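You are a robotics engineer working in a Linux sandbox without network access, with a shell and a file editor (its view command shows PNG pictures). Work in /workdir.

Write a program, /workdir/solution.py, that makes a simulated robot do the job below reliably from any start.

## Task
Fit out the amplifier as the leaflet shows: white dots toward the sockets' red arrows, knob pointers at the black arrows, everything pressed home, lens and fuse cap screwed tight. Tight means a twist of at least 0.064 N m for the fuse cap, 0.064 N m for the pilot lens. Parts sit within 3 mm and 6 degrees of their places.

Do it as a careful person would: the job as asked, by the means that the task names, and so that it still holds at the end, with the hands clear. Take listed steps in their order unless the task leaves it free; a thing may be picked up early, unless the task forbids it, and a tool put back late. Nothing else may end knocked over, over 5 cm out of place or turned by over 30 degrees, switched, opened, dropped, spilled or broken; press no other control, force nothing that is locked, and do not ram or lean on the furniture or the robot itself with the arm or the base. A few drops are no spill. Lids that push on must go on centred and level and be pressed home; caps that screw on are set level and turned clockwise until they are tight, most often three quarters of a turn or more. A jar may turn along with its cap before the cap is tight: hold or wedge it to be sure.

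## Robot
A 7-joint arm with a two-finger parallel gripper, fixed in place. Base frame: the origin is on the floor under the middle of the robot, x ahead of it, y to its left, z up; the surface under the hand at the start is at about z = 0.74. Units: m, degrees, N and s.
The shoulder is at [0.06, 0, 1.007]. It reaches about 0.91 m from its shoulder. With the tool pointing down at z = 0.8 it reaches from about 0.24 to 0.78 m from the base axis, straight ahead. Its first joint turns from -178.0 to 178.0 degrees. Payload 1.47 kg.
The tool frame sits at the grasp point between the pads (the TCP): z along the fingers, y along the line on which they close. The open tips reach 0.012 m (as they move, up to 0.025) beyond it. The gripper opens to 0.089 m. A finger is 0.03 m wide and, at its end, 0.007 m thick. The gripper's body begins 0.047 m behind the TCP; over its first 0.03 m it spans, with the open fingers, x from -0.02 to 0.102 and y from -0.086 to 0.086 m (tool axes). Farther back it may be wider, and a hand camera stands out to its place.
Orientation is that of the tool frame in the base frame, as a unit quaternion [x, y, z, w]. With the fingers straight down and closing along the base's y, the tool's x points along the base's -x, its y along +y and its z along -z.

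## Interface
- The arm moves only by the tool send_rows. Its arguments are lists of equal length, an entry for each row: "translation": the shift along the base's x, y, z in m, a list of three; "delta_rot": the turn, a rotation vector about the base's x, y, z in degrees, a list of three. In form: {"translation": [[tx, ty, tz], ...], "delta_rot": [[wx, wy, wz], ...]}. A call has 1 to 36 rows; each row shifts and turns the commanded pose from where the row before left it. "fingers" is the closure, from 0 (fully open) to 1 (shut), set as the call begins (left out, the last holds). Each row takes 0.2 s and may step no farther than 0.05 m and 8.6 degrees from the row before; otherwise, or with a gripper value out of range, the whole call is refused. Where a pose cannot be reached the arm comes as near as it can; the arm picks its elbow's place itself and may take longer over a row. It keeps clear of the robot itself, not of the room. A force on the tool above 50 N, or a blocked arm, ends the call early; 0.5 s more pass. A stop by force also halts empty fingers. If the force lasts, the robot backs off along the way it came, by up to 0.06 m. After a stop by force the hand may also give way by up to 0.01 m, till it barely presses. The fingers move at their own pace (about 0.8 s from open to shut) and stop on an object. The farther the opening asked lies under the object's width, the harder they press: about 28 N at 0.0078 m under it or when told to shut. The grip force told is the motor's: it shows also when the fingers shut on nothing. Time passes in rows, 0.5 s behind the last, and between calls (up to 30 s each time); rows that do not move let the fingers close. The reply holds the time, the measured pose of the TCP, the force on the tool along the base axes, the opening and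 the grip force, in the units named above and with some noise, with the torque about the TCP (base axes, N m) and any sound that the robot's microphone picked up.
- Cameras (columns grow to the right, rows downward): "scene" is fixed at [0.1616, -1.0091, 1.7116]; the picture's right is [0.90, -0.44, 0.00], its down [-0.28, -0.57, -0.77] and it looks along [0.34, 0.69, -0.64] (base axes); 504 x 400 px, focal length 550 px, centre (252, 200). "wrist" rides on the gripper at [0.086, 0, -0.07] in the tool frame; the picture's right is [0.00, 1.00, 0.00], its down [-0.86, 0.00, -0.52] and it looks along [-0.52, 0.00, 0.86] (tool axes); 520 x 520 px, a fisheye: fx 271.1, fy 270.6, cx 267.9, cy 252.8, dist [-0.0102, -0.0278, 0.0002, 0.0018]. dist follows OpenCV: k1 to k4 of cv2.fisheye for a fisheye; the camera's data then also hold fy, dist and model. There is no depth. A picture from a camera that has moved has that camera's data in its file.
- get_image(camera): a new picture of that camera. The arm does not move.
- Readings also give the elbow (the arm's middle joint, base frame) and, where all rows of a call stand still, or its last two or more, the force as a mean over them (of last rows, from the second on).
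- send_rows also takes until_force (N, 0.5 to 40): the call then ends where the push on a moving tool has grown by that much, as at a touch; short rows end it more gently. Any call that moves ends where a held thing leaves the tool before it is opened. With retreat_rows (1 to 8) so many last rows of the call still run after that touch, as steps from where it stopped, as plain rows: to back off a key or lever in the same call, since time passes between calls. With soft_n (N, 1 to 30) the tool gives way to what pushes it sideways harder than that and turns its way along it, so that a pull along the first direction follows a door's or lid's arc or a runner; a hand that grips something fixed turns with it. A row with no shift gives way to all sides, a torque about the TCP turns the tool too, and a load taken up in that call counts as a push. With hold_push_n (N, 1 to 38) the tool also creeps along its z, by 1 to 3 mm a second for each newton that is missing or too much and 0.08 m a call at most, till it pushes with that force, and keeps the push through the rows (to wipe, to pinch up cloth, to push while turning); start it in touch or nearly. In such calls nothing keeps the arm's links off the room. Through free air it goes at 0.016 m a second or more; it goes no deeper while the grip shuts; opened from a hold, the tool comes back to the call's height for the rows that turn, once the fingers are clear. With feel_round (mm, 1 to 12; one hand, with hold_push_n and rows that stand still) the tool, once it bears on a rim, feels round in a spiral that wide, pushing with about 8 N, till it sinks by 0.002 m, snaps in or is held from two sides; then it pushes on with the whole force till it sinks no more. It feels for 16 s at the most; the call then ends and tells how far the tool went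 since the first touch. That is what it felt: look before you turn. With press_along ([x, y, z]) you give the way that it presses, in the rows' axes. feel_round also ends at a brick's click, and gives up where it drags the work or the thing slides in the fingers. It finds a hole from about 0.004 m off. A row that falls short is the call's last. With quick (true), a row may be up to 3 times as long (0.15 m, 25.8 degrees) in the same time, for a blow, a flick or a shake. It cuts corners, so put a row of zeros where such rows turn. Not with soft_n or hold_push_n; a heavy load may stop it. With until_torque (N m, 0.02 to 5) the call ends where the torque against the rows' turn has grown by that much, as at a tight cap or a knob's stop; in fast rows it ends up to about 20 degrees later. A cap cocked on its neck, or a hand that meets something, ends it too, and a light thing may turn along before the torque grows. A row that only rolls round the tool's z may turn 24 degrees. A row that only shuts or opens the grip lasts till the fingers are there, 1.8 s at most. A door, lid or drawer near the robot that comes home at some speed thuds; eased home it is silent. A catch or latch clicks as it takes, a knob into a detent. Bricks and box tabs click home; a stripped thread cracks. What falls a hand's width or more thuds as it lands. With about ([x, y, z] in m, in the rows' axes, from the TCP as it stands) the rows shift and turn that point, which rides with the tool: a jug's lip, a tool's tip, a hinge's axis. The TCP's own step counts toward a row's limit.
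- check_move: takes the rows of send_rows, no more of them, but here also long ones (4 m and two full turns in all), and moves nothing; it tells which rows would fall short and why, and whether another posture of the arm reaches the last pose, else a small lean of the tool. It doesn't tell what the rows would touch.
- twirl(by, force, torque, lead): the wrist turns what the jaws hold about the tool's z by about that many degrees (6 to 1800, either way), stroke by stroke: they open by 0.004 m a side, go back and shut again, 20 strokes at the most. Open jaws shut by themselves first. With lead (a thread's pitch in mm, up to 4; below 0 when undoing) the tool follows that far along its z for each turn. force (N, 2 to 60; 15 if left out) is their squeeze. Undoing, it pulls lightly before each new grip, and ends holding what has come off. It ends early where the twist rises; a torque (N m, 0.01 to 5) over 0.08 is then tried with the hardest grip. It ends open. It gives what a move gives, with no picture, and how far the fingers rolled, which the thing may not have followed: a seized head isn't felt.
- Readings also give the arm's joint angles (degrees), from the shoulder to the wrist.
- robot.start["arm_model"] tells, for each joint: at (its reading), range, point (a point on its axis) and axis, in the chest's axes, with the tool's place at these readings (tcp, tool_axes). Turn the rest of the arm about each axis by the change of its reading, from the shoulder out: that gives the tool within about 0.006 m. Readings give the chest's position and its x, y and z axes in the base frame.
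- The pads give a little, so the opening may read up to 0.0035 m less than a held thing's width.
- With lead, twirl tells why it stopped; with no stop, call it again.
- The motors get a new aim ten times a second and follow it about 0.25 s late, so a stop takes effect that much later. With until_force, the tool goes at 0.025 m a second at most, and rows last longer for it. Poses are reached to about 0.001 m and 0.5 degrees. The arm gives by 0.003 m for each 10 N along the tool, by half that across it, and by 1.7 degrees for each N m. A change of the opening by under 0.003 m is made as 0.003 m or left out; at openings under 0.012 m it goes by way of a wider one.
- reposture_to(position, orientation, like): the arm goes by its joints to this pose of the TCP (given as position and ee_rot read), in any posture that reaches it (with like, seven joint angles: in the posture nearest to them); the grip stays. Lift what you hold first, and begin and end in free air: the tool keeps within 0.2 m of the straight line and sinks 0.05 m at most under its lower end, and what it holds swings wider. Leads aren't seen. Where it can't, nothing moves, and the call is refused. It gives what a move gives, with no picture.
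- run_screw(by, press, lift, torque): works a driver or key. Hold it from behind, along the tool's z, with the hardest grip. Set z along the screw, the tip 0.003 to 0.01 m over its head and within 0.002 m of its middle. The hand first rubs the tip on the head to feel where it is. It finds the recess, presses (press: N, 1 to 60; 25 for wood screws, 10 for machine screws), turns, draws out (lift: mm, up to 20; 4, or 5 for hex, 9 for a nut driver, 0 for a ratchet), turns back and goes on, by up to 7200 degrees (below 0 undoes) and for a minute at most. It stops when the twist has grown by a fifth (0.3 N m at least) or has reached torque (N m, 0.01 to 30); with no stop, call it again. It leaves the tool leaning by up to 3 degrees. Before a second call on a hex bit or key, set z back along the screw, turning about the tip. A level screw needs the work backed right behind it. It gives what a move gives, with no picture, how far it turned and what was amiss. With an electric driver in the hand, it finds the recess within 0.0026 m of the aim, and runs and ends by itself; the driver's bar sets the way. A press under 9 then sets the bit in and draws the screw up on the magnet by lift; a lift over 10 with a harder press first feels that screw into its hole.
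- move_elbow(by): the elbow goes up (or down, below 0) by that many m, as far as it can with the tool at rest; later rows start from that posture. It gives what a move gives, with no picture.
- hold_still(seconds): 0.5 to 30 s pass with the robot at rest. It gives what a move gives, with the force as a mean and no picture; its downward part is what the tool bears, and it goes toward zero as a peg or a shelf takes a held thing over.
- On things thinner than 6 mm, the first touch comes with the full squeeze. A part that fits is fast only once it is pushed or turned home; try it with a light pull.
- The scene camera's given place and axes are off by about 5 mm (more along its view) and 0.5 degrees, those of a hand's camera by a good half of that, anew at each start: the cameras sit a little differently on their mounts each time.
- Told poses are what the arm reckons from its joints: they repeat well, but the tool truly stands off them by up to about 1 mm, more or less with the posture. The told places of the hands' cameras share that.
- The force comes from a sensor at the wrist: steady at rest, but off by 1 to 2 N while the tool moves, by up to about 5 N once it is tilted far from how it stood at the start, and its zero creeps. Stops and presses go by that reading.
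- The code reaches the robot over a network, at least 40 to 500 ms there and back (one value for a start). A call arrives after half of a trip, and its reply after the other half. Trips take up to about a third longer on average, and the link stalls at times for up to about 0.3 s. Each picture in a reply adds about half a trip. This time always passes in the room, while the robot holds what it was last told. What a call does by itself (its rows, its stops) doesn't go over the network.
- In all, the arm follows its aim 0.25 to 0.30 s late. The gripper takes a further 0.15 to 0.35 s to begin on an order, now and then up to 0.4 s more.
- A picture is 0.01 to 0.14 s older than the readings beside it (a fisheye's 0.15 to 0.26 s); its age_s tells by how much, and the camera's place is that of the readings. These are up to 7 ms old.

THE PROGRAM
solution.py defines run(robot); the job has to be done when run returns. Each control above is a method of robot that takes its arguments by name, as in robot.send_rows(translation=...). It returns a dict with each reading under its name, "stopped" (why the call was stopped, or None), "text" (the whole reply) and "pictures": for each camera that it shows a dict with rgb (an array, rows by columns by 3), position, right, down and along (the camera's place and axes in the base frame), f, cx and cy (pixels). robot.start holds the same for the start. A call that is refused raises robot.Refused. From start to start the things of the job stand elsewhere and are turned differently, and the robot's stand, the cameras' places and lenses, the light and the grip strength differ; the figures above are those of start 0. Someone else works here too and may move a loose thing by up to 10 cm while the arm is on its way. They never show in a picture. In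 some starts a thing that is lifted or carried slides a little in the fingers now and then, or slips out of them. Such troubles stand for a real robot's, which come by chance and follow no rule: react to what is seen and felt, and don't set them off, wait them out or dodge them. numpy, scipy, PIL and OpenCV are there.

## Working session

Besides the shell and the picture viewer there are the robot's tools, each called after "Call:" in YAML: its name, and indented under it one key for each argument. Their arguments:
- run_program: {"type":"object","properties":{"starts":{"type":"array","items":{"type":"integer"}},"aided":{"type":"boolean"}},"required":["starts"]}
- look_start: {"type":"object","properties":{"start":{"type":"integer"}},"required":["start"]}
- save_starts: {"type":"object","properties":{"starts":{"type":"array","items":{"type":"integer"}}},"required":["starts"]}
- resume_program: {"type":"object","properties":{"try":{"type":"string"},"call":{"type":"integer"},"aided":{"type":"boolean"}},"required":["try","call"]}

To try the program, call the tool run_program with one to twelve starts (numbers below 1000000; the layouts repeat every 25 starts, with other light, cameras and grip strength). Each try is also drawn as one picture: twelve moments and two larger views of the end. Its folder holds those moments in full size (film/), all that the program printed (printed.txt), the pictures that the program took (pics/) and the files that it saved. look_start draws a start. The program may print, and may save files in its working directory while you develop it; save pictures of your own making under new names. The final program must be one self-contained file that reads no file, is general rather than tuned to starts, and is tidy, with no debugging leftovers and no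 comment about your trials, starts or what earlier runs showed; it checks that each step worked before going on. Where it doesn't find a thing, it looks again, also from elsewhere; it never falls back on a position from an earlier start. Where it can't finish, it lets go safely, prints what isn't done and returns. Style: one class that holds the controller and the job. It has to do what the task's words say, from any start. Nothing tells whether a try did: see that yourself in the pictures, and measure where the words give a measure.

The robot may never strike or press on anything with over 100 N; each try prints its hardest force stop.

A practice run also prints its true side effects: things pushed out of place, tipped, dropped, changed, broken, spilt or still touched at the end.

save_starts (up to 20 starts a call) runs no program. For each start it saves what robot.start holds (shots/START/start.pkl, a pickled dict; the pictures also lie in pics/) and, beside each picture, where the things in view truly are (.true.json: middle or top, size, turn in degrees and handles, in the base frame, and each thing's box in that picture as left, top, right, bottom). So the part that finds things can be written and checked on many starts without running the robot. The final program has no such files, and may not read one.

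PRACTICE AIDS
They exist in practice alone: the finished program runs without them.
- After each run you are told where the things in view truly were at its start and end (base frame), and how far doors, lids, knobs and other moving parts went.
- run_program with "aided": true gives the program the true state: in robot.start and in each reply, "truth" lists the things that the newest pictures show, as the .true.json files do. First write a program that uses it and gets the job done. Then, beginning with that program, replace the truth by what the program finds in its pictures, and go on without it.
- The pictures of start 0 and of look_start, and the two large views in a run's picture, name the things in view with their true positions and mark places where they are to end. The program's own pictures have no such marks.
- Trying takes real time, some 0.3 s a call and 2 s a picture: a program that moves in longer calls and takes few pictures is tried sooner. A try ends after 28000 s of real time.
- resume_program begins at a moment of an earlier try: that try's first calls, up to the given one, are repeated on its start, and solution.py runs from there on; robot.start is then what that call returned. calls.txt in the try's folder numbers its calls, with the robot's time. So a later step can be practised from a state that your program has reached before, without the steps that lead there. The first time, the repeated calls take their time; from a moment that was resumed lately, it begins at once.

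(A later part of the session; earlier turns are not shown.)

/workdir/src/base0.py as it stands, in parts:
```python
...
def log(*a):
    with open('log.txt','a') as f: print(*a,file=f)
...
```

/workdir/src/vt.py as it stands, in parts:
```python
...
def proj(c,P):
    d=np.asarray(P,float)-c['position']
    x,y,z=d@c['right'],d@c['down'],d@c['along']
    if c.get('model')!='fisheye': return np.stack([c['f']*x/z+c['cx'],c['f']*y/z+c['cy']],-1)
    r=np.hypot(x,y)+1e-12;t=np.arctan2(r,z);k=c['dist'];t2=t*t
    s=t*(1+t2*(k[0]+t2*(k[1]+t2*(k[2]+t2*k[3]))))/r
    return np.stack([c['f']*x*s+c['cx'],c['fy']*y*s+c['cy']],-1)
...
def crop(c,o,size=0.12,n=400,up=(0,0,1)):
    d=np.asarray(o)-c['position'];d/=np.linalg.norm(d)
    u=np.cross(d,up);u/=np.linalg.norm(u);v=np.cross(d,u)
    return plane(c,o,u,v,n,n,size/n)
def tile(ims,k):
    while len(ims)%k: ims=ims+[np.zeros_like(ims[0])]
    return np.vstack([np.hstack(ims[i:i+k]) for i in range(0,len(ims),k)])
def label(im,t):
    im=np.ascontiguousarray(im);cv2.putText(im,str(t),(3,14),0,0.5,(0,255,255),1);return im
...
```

View /workdir/tmp/a.png

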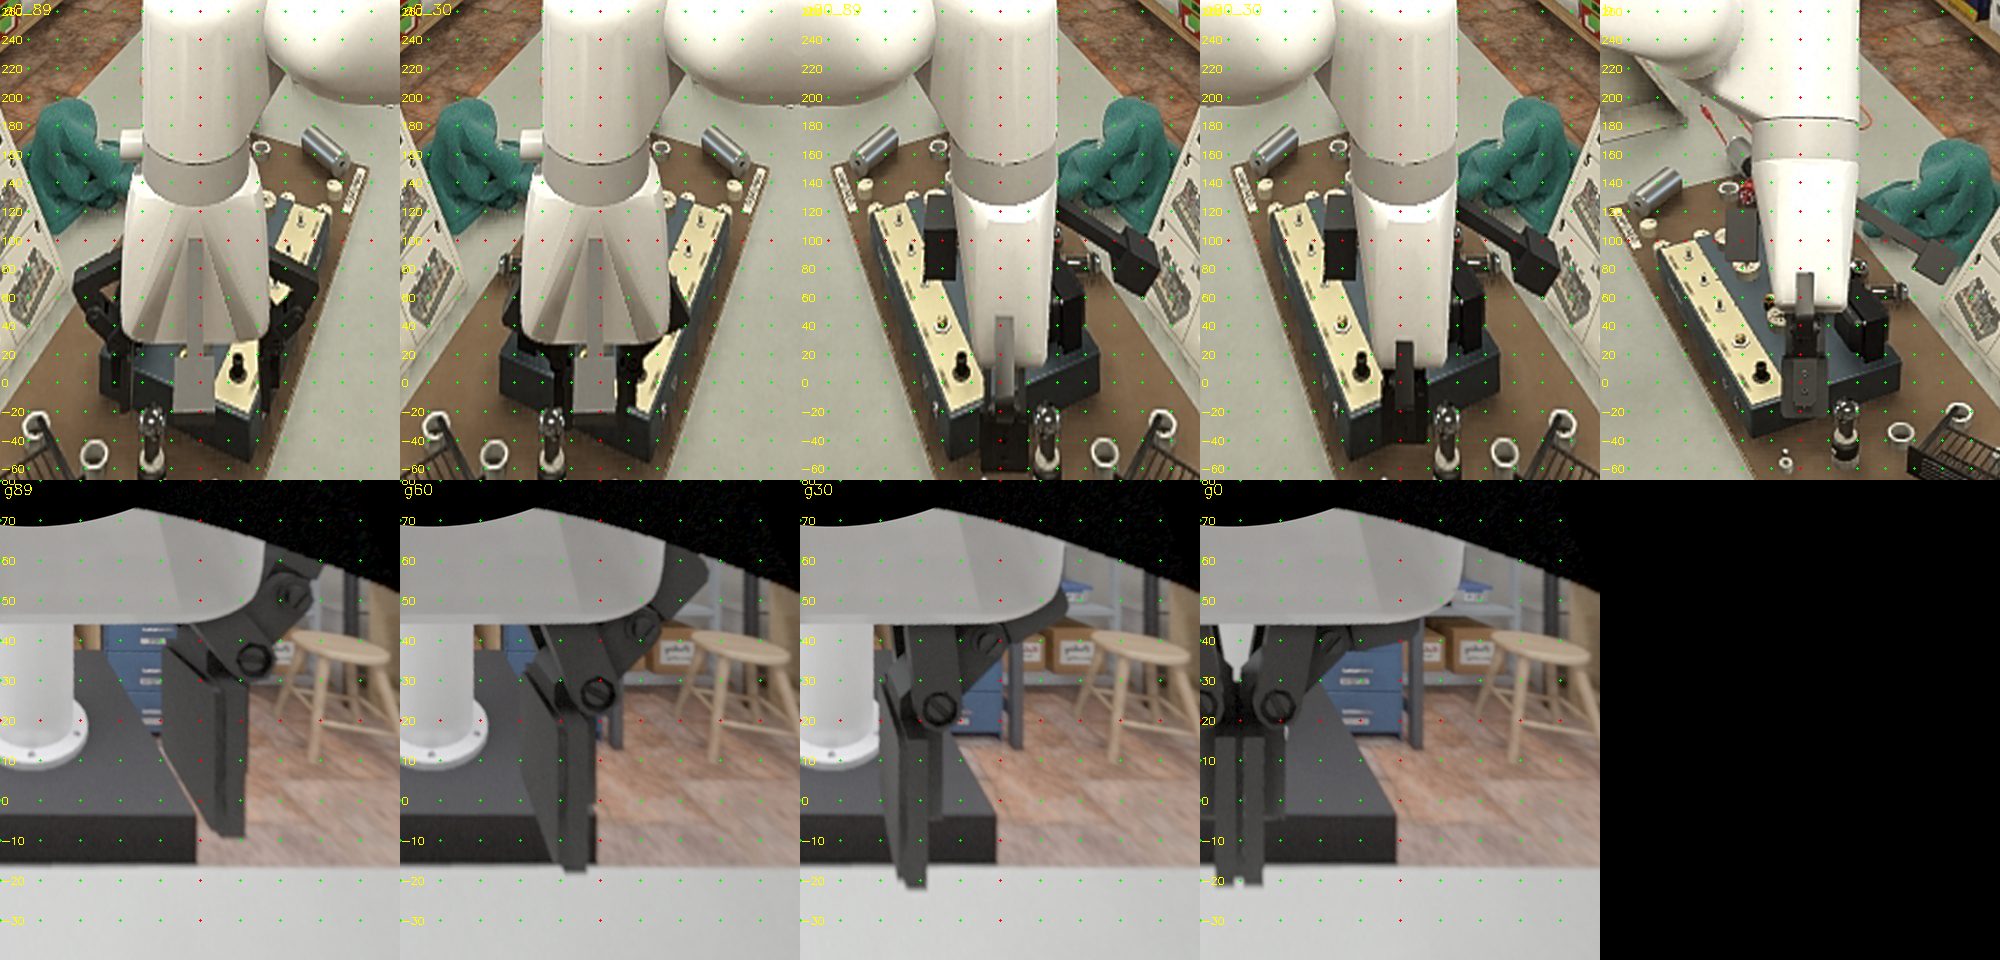

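```bash
cd /workdir; ls; ls src runs; cat src/base0.py; cat src/vt.py
```

```text
ba1.py
kin_test.py
ll.sh
meas.py
pics
runs
shots
solution.py
src
start0
tmp
tools_sheet.py
runs:
002_start1
004_start0
005_start0
005_start12
005_start5
006_start0
006_start12
007_start6
008_start12
009_start1
010_start0

src:
base0.py
vt.py
import numpy as np, pickle, time, cv2
from scipy.spatial.transform import Rotation as Rot
np.set_printoptions(precision=4,suppress=True,linewidth=160)
DOWN = np.array([[-1.,0,0],[0,1,0],[0,0,-1]])
def rz(a): return Rot.from_euler('z',a,degrees=True).as_matrix()
def ry(a): return Rot.from_euler('y',a,degrees=True).as_matrix()
def rx(a): return Rot.from_euler('x',a,degrees=True).as_matrix()
JP=np.array([[.06,0,0],[.06,0,0],[.06,0,.293],[.1125,0,.293],[.035,0,.6355],[.035,0,.6355],[-.041,0,.7325],[-.041,0,.8823]])
LO=np.radians([-175,-116,-175,-3,-175,-95,-175]);HI=np.radians([175,118,175,181,175,178,175])
def fk(q):
    q=np.atleast_2d(q);n=len(q)
    R=np.tile(np.eye(3),(n,1,1));p=np.tile(JP[0]+[0,0,1.007],(n,1));P=[];A=[]
    for i in range(7):
        c,s=np.cos(q[:,i])[:,None],np.sin(q[:,i])[:,None]
        P.append(p)
        x,y,z=R[:,:,0],R[:,:,1],R[:,:,2]
        if i%2==0: A.append(z);R=np.stack([c*x+s*y,c*y-s*x,z],2)
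        else: A.append(y);R=np.stack([c*x-s*z,y,s*x+c*z],2)
        p=p+R@(JP[i+1]-JP[i])
    return p,R*[-1,-1,1],np.stack(P,1),np.stack(A,1)
def ik(p,R,q,it=60,null=0.1):
    q=np.array(np.atleast_2d(q),float)
    for k in range(it):
        t,T,P,A=fk(q)
        e=np.hstack([p-t,0.2*Rot.from_matrix(R@T.transpose(0,2,1)).as_rotvec()])
        J=np.concatenate([np.cross(A,t[:,None]-P),0.2*A],2).transpose(0,2,1)
        g=np.zeros_like(q)
        if k<it-10: g[:,2]=-null*q[:,2]*3
        y=np.linalg.solve(J@J.transpose(0,2,1)+1e-4*np.eye(6),(e-(J@g[...,None])[...,0])[...,None])
        dq=g+(J.transpose(0,2,1)@y)[...,0]
        dq/=np.maximum(1,np.abs(dq).max(1)/0.35)[:,None]
        q=q+dq
        q[:,6]=(q[:,6]+np.pi)%(2*np.pi)-np.pi
        q=np.clip(q,LO,HI)
    return q,np.linalg.norm(e,axis=1)
def natural(p,R):
    az=np.arctan2(p[1],p[0]-.06)
    seeds=np.array([[az,.4,0,1.2,a,1.3,b] for a in (0,1,-1) for b in (-2.,0,2.)])
    q,e=ik(np.array(p),R,seeds)
    c=e*1000+np.abs(q[:,2])+0.1*np.abs(q[:,4])
    i=np.argmin(c);return q[i],e[i]
def log(*a):
    with open('log.txt','a') as f: print(*a,file=f)
class X:
    def __init__(s,robot):
        s.r=robot; s.last=robot.start; s.log=[]; s.cmd=None; s.note(robot.start)
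    def note(s,o):
        if o.get('truth'): s.truth=o['truth']
    def pose(s):
        return np.array(s.last['position']), Rot.from_quat(s.last['ee_rot']).as_matrix()
    def show(s,tag):
        l=s.last
        log(tag,'t',l['clock'],'p',l['position'],'F',l['force'],'M',l['moment'],'w',l['grip_width'],l['finger_force'],[x[:130] for x in l['text'].split('\n') if x.split(':')[0] not in ('clock','position','ee_rot','force','moment','grip_width','finger_force','joint angles','elbow','chest position','chest axes',"joints allow a turn about the tool's z of")] or '')
    def go(s,p,R=None,step=0.04,rstep=8,still=0,**k):
        p0,R0=s.cmd or s.pose()
        if R is None: R=R0
        w=Rot.from_matrix(R@R0.T).as_rotvec(degrees=True); d=np.array(p)-p0
        n=int(min(36-still,max(1,np.ceil(np.linalg.norm(d)/step),np.ceil(np.linalg.norm(w)/rstep))))
        z=[[0.,0.,0.]]*still
        s.last=s.r.send_rows(translation=[list(d/n)]*n+z,delta_rot=[list(w/n)]*n+z,**k)
        p1,R1=s.pose()
        s.cmd=None if s.last['stopped'] or 'hold_push_n' in k or 'soft_n' in k else (np.array(p,float),R)
        s.show('go err %s %.2f'%(np.round((p1-p)*1000,1),Rot.from_matrix(R1@R.T).magnitude()*57.3))
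    def grip(s,w,n=4):
        s.last=s.r.send_rows(translation=[[0,0,0]]*n,delta_rot=[[0,0,0]]*n,fingers=float(np.clip(1-w/0.089,0,1)))
        s.show('grip %.4f'%w)
    def jump(s,p,R):
        q,e=natural(p,R)
        if e>1e-3: log('unreachable',p,e);return False
        try: s.last=s.r.reposture_to(position=[float(v) for v in p],orientation=Rot.from_matrix(R).as_quat().tolist(),like=np.degrees(q).tolist())
        except s.r.Refused as ex: log('refused',ex);return False
        p1,R1=s.pose();s.cmd=(np.array(p,float),R)
        s.show('jump err %s %.2f q %s got %s'%(np.round((p1-p)*1000,1),Rot.from_matrix(R1@R.T).magnitude()*57.3,np.degrees(q).round(),s.last['joint angles']))
        return True
    def snap(s,name,cam='wrist'):
        s.last=s.r.hold_still(seconds=0.5)
        o=s.r.get_image(camera=cam); s.note(o)
        s.log.append((name,dict(o),{k:v for k,v in s.last.items()}))
        pickle.dump(s.log,open('log.pkl','wb'))
    def tell(s,name):
        T=[t for t in s.truth if name in t['name']]
        if T:
            t=min(T,key=lambda t:np.linalg.norm(np.array(t['centre'][:2])-s.pose()[0][:2]));log('   TRUE',t['name'],t['centre'],t['yaw'],t['tilt'],t['foot_top_z'],{k:v for k,v in t.items() if k not in('name','centre','yaw','tilt','foot_top_z','size','box')} or '')
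            return t
    def look(s,tag,name):
        s.snap(tag);return s.tell(name)
    def push(s,n,rows=10,**k):
        s.last=s.r.send_rows(translation=[[0,0,0]]*rows,delta_rot=[[0,0,0]]*rows,hold_push_n=n,**k);s.cmd=None;s.show('push %s %s'%(n,k))
    def dz(s,d,**k):
        s.go((s.cmd or s.pose())[0]+[0,0,d],**k)
import numpy as np,cv2,pickle
def proj(c,P):
    d=np.asarray(P,float)-c['position']
    x,y,z=d@c['right'],d@c['down'],d@c['along']
    if c.get('model')!='fisheye': return np.stack([c['f']*x/z+c['cx'],c['f']*y/z+c['cy']],-1)
    r=np.hypot(x,y)+1e-12;t=np.arctan2(r,z);k=c['dist'];t2=t*t
    s=t*(1+t2*(k[0]+t2*(k[1]+t2*(k[2]+t2*k[3]))))/r
    return np.stack([c['f']*x*s+c['cx'],c['fy']*y*s+c['cy']],-1)
def ray(c,uv):
    uv=np.asarray(uv,float)
    x=(uv[...,0]-c['cx'])/c['f'];y=(uv[...,1]-c['cy'])/c.get('fy',c['f'])
    if c.get('model')=='fisheye':
        r=np.hypot(x,y)+1e-12;t=r.copy();k=c['dist']
        for _ in range(10):
            t2=t*t;t=r/(1+t2*(k[0]+t2*(k[1]+t2*(k[2]+t2*k[3]))))
        v=np.stack([x/r*np.sin(t),y/r*np.sin(t),np.cos(t)],-1)
    else:
        v=np.stack([x,y,np.ones_like(x)],-1);v/=np.linalg.norm(v,axis=-1,keepdims=True)
    return v@np.array([c['right'],c['down'],c['along']])
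def plane(c,o,u,v,w,h,res):
    a=(np.arange(w)-(w-1)/2)*res;b=(np.arange(h)-(h-1)/2)*res
    P=np.asarray(o)+a[None,:,None]*np.asarray(u)+b[:,None,None]*np.asarray(v)
    m=proj(c,P).astype(np.float32)
    return cv2.remap(c['rgb'][:,:,::-1],m[...,0],m[...,1],cv2.INTER_CUBIC)
def crop(c,o,size=0.12,n=400,up=(0,0,1)):
    d=np.asarray(o)-c['position'];d/=np.linalg.norm(d)
    u=np.cross(d,up);u/=np.linalg.norm(u);v=np.cross(d,u)
    return plane(c,o,u,v,n,n,size/n)
def tile(ims,k):
    while len(ims)%k: ims=ims+[np.zeros_like(ims[0])]
    return np.vstack([np.hstack(ims[i:i+k]) for i in range(0,len(ims),k)])
def label(im,t):
    im=np.ascontiguousarray(im);cv2.putText(im,str(t),(3,14),0,0.5,(0,255,255),1);return im
def ticks(im,res,step=0.005,z0=0):
    im=np.ascontiguousarray(im);h,w=im.shape[:2]
    for k in range(-40,41):
        X=int(round((w-1)/2+k*step/res));Y=int(round((h-1)/2-k*step/res))
        for j in range(-40,41):
            YY=int(round((h-1)/2-j*step/res))
            if 0<=X<w and 0<=YY<h: cv2.circle(im,(X,YY),1,(0,0,255) if k==0 or j==0 else (0,255,0),-1)
        if 0<=Y<h: cv2.putText(im,'%d'%round((z0+k*step)*1000),(1,Y+4),0,0.35,(0,255,255),1)
    return im
def side(c,o,size=0.05,n=320,step=0.005):
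    d=np.asarray(o)-c['position'];d[2]=0;d/=np.linalg.norm(d)
    return ticks(plane(c,o,np.cross(d,[0,0,1]),[0,0,-1],n,n,size/n),size/n,step,o[2])
def top(c,o,size=0.05,n=320,step=0.005):
    return ticks(plane(c,o,[0,-1,0],[-1,0,0],n,n,size/n),size/n,step)
```

View /workdir/start0/pics/000_scene.png

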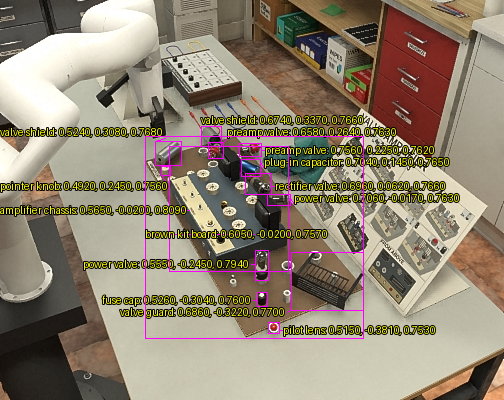

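View /workdir/start0/pics/000_wrist.png

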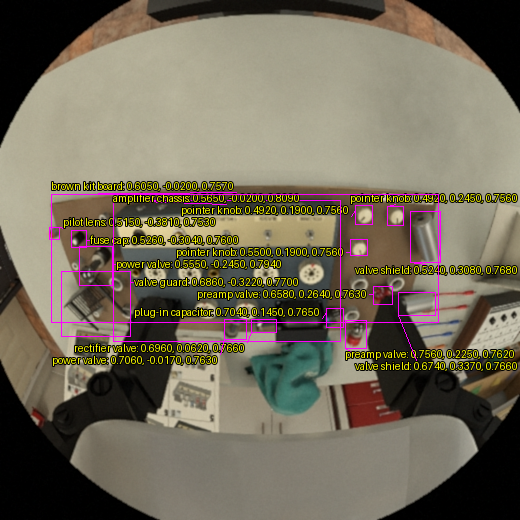

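```bash
cd /workdir; python3 - <<'E'
import json,glob,numpy as np
for s in range(25):
    T={}
    for f in sorted(glob.glob(f'shots/{s}/pics/*.true.json')):
        d=json.load(open(f))
        if isinstance(d,dict): d=d.get('things') or d
        for t in d: T[(t['name'],tuple(t['centre']))]=t
    ch=[t for t in T.values() if 'chassis' in t['name']][0]
    a=np.radians(ch['yaw']+90);R=np.array([[np.cos(a),-np.sin(a)],[np.sin(a),np.cos(a)]]);o=np.array(ch['centre'][:2])
    out=[]
    for t in sorted(T.values(),key=lambda t:t['name']):
        if 'chassis' in t['name'] or 'board' in t['name']: continue
        k=R.T@(np.array(t['centre'][:2])-o)*1000
        nm={'plug-in capacitor':'C','rectifier valve':'R','preamp valve':'p','power valve':'P','valve shield':'S','valve guard':'G','fuse':'f','fuse cap':'c','pilot lens':'L','pointer knob':'k'}.get(t['name'],t['name'])
        d=np.hypot(t['centre'][0]-.06,t['centre'][1])
        if nm in 'fckL' and t['tilt']<3 and d<0.70: continue
        out.append('%s(%d,%d,%d t%d r%d)'%(nm,k[0],k[1],t['centre'][2]*1000,t['tilt'],d*100))
    print(s,o.round(3),round(ch['yaw']+90),' '.join(out))
E
```

```text
0 [ 0.565 -0.02 ] 0 L(-49,-361,753 t27 r59) C(139,164,765 t90 r66) P(141,2,763 t91 r64) P(-9,-225,794 t0 r55) p(191,245,762 t90 r73) p(93,284,763 t93 r65) R(131,82,766 t86 r63) G(121,-302,770 t90 r70) S(-40,328,768 t90 r55) S(109,357,766 t101 r70)Traceback (most recent call last):
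  File "<stdin>", line 8, in <module>
IndexError: list index out of range
```

```bash
cd /workdir; ls shots/1/pics; python3 - <<'E'
import json,glob,numpy as np
print(open('/workdir/shots/1/pics/000_scene.true.json').read()[:600])
for s in range(25):
    T={}
    for f in sorted(glob.glob(f'/workdir/shots/{s}/pics/*.true.json')):
        d=json.load(open(f))
        if isinstance(d,dict): d=d.get('things') or d
        for t in d: T[(t['name'],tuple(t['centre']))]=t
    print(s,sorted(set(t['name'] for t in T.values()))[:3],len(T))
E
```

```text
000_scene.json
000_scene.png
000_scene.true.json
000_wrist.json
000_wrist.png
000_wrist.true.json
{"time_s": 0.0, "things": [{"name": "plug-in capacitor", "centre": [0.795, -0.005, 0.756], "size": [0.033, 0.033, 0.08], "yaw": -56.0, "tilt": 90, "foot_top_z": [0.733, 0.779], "box": [93, 228, 125, 243]}, {"name": "rectifier valve", "centre": [0.726, -0.204, 0.766], "size": [0.038, 0.038, 0.099], "yaw": -10.0, "tilt": 86, "foot_top_z": [0.739, 0.792], "box": [163, 186, 199, 208]}, {"name": "preamp valve", "centre": [0.723, -0.08, 0.763], "size": [0.031, 0.031, 0.07], "yaw": 104.0, "tilt": 93, "foot_top_z": [0.743, 0.783], "box": [135, 222, 161, 236]}, {"name": "preamp valve", "centre": [0.521
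0 ['amplifier chassis', 'brown kit board', 'fuse cap'] 16
1 ['fuse cap', 'pilot lens', 'plug-in capacitor'] 14
2 ['fuse cap', 'pilot lens', 'plug-in capacitor'] 14
3 ['amplifier chassis', 'cartridge fuse', 'fuse cap'] 16
4 ['amplifier chassis', 'fuse cap', 'pilot lens'] 15
5 ['amplifier chassis', 'brown kit board', 'fuse cap'] 16
6 ['amplifier chassis', 'brown kit board', 'fuse cap'] 16
7 ['amplifier chassis', 'cartridge fuse', 'fuse cap'] 16
8 ['amplifier chassis', 'fuse cap', 'pilot lens'] 15
9 ['amplifier chassis', 'brown kit board', 'fuse cap'] 16
10 ['fuse cap', 'pilot lens', 'plug-in capacitor'] 14
11 ['fuse cap', 'pilot lens', 'plug-in capacitor'] 14
12 ['amplifier chassis', 'brown kit board', 'fuse cap'] 16
13 ['amplifier chassis', 'brown kit board', 'fuse cap'] 16
14 ['amplifier chassis', 'amplifier leaflet', 'fuse cap'] 16
15 ['amplifier chassis', 'brown kit board', 'fuse cap'] 16
16 ['amplifier chassis', 'fuse cap', 'pilot lens'] 15
17 ['amplifier chassis', 'brown kit board', 'fuse cap'] 16
18 ['amplifier chassis', 'brown kit board', 'fuse cap'] 16
19 ['amplifier chassis', 'brown kit board', 'fuse cap'] 16
20 ['amplifier chassis', 'brown kit board', 'fuse cap'] 16
21 ['amplifier chassis', 'fuse cap', 'pilot lens'] 15
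22 ['fuse cap', 'pilot lens', 'plug-in capacitor'] 14
23 ['fuse cap', 'pilot lens', 'plug-in capacitor'] 15
24 ['amplifier chassis', 'brown kit board', 'fuse cap'] 16
```

```bash
cd /workdir; python3 - <<'E'
import cv2,sys
sys.path.insert(0,'src');from vt import *
ims=[label(cv2.imread(f'shots/{s}/pics/000_scene.png'),s) for s in (1,2,13,14,15,18,19,21,24)]
cv2.imwrite('tmp/a.png',tile(ims,3))
E
```

```text
(no output)
```

View /workdir/tmp/a.png

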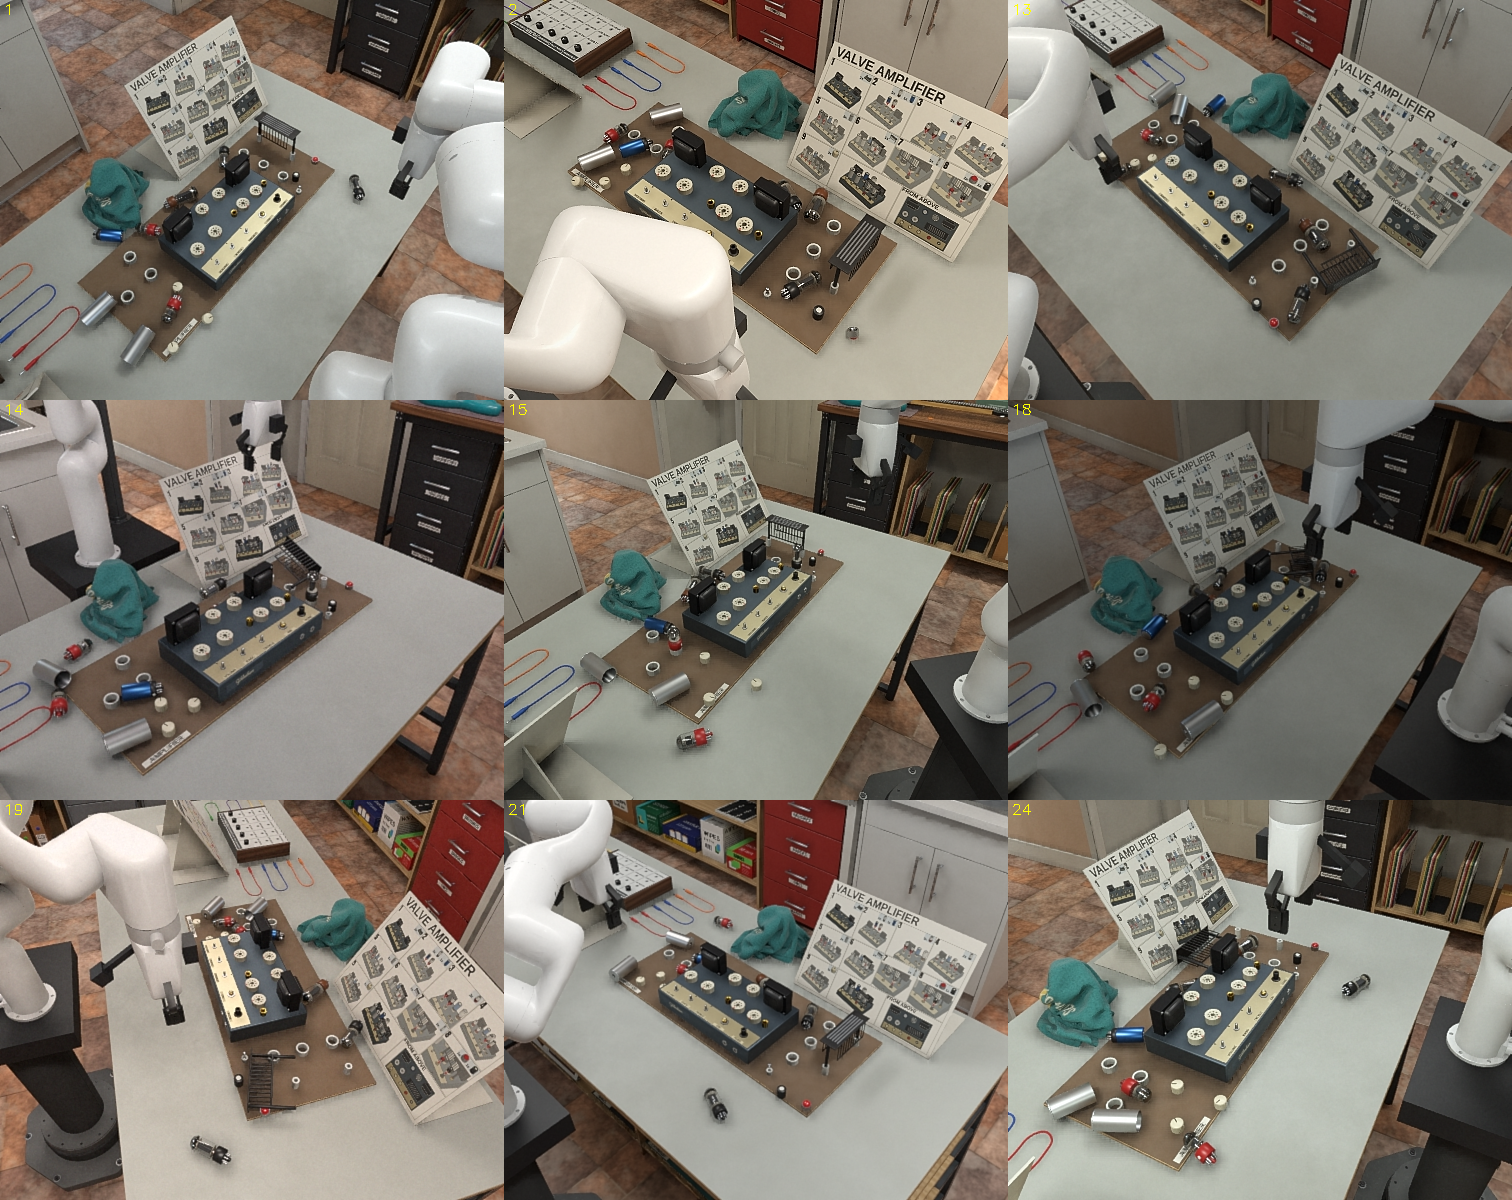

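```bash
cd /workdir; cat ba1.py; python3 - <<'E'
import cv2,sys,pickle
sys.path.insert(0,'src');from vt import *
L=pickle.load(open('runs/007_start6/log.pkl','rb'))
print([l[0] for l in L])
for r in ('004_start0','006_start0','006_start12','008_start12','009_start1'):
    print(r,[l[0] for l in pickle.load(open(f'runs/{r}/log.pkl','rb'))])
ims=[label(l[1]['pictures']['wrist']['rgb'][:,:,::-1].copy(),l[0]) for l in L[:6]]
cv2.imwrite('tmp/a.png',tile(ims,3))
E
```

```text
import sys;sys.path.insert(0,'src')
from vt import *
from scipy.optimize import least_squares
from scipy.spatial.transform import Rotation as Rot
np.set_printoptions(precision=2,suppress=True,linewidth=160)
L=pickle.load(open('runs/007_start6/log.pkl','rb'))
D={n:o['pictures']['wrist'] for n,o,l in L if n[0] in 'vc'}
O=np.array([0.565,-0.02,0])
F=[(-12,130,812),(-12,64,812),(-12,-48,812),(-12,-104,812),(60,33,812),(60,-33,812),(60,225,762),(60,300,762),(135,225,762),(-10,-225,762),(60,-225,762),(135,-225,762)]
F=np.array(F)/1000.
def fix(c,h):
    A=np.array([c['right'],c['down'],c['along']]).T
    B=A@Rot.from_rotvec(h[3:6]).as_matrix()
    d=dict(c);d['position']=c['position']+A@h[:3];d['right'],d['down'],d['along']=B.T
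    return d
res=0.0002
g=(np.arange(201)-100)*res;r=np.hypot(g[None],g[:,None]);an=np.arctan2(g[None],g[:,None])
sock=np.where(r<0.0172,1.,0.5);sock[r<0.0042]=0.1
for k in range(8):
    a=(k+.5)*np.pi/4;sock[np.hypot(g[None]-0.0087*np.sin(a),g[:,None]-0.0087*np.cos(a))<0.0018]=0.1
ring=((r<0.0145)&(r>0.0112))*1.
sock=cv2.GaussianBlur(sock,(0,0),3).astype(np.float32);ring=cv2.GaussianBlur(ring,(0,0),3).astype(np.float32)
ms=(r<0.014).astype(np.float32);mr=(r<0.017).astype(np.float32)
h=np.zeros(6)
for it in range(4):
    obs=[]
    for n,c0 in D.items():
        c=fix(c0,h)
        for j,f in enumerate(F):
            d=f+O-c['position'];uv=proj(c,f+O)
            if -d[2]/np.linalg.norm(d)<0.65 or np.hypot(*(uv-[260,260]))>235 or uv[1]>400: continue
            S=50 if it==0 else 15
            p=plane(c,f+O,[0,-1,0],[-1,0,0],201+2*S,201+2*S,res).astype(np.float32).mean(2)
            m=cv2.matchTemplate(p,sock if j<6 else ring,cv2.TM_CCOEFF_NORMED,mask=ms if j<6 else mr)
            y,x=np.unravel_index(np.argmax(m),m.shape)
            if m[y,x]<0.6: continue
            obs.append((n,j,proj(c,f+O+[-(y-S)*res,-(x-S)*res,0]),m[y,x]))
    def fun(v):
        C={n:fix(c,v[:6]) for n,c in D.items()};P=v[6:].reshape(-1,3)+O
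        return np.concatenate([proj(C[n],P[j])-uv for n,j,uv,_ in obs])
    s=least_squares(fun,np.r_[h,F.ravel()],loss='soft_l1',f_scale=0.5,x_scale=0.001)
    h=s.x[:6];F=s.x[6:].reshape(-1,3)
    print(len(obs),np.median(np.abs(s.fun)),np.std(s.fun),h[:3]*1000,np.degrees(h[3:]))
print(F*1000)
r=s.fun.reshape(-1,2)
for n in D:
    k=[i for i,o in enumerate(obs) if o[0]==n]
    if k: print(n,len(k),r[k].mean(0),r[k].std(0))
pickle.dump(h,open('tmp/h6.pkl','wb'))
['v0', 'v1', 'v2', 'v3', 'v4', 'v5', 'v6', 'v7', 'v8', 'v9', 'v10', 'v11', 'v12', 'v13', 'v14', 's15', 's16', 's17', 's18', 's19', 's20', 'c21', 'c22', 'c23', 'c24', 'g89', 'g60', 'g40', 'g30', 'g20', 'g10', 'g0']
004_start0 ['leaf0', 'leaf1', 'leaf2', 'leafl0', 'leafl1', 'leafl2', 'top0', 'top1', 'top2', 'top3', 'top4', 'low0', 'low1', 'low2']
006_start0 ['over', '0_pilot_lens', '1_valve_guard', '2_fuse_cap', '3_power_valve', '4_power_valve', '5_rectifier_valve', '6_plug-in_capacitor', '7_pointer_knob', '8_pointer_knob', '9_preamp_valve', '10_pointer_knob', '11_preamp_valve', '12_valve_shield', '13_valve_shield']
006_start12 ['over', '0_valve_guard', '1_pilot_lens', '2_fuse_cap', '3_power_valve', '4_power_valve', '5_rectifier_valve', '6_preamp_valve', '7_pointer_knob', '8_plug-in_capacitor', '9_pointer_knob', '10_preamp_valve', '11_valve_shield', '12_pointer_knob', '13_valve_shield']
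008_start12 ['pre', 'around', 'grip', 'held', 'over', 'touch', 'felt', 'felt', 'open', 'after', 'pre', 'around', 'grip', 'held', 'over', 'touch', 'felt', 'felt', 'open', 'after', 'pre', 'around', 'grip', 'held', 'over', 'touch', 'felt', 'felt', 'open', 'after']
009_start1 ['around', 'held', 'over', 'touch', 'touch', 'pressed', 'around', 'held', 'over', 'touch', 'let', 'pressed', 'around', 'held', 'over', 'touch', 'twirled', 'twirled', 'around', 'held', 'over', 'touch', 'twirled', 'twirled', 'around', 'held', 'over', 'touch', 'touch', 'pressed']
```

View /workdir/tmp/a.png

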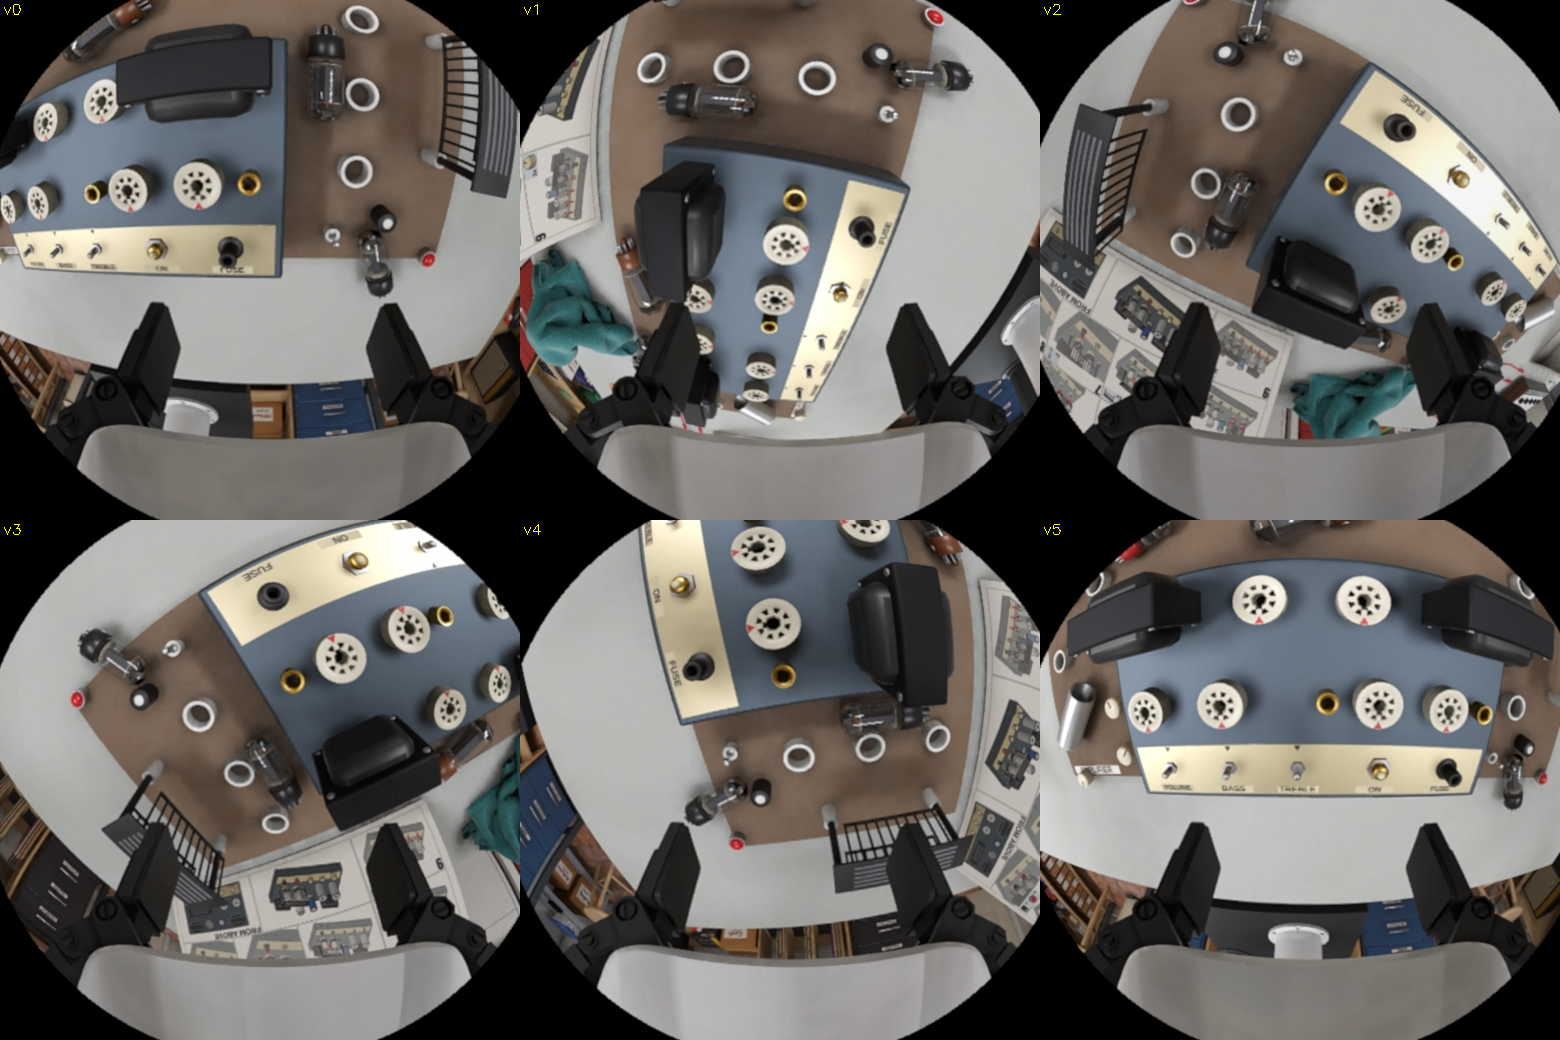

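```bash
cd /workdir; python3 - <<'E'
import cv2,sys,pickle
sys.path.insert(0,'src');from vt import *
ims=[]
for r in ('006_start0','006_start12'):
    for n,o,l in pickle.load(open(f'runs/{r}/log.pkl','rb'))[1:]:
        c=o['pictures']['wrist']
        nm=n.split('_',1)[1].replace('_',' ')
        T=[t for t in o['truth'] if t['name']==nm]
        if not T: continue
        t=min(T,key=lambda t:np.hypot(*(proj(c,t['centre'])-[260,200])))
        big=t['size'][2]>0.05
        ims.append(label(crop(c,t['centre'],0.17 if 'guard' in nm else 0.13 if big else 0.06,260,up=-np.array(c['down'])),nm+' %d'%t['tilt']))
cv2.imwrite('tmp/a.png',tile(ims,7))
E
```

```text
(no output)
```

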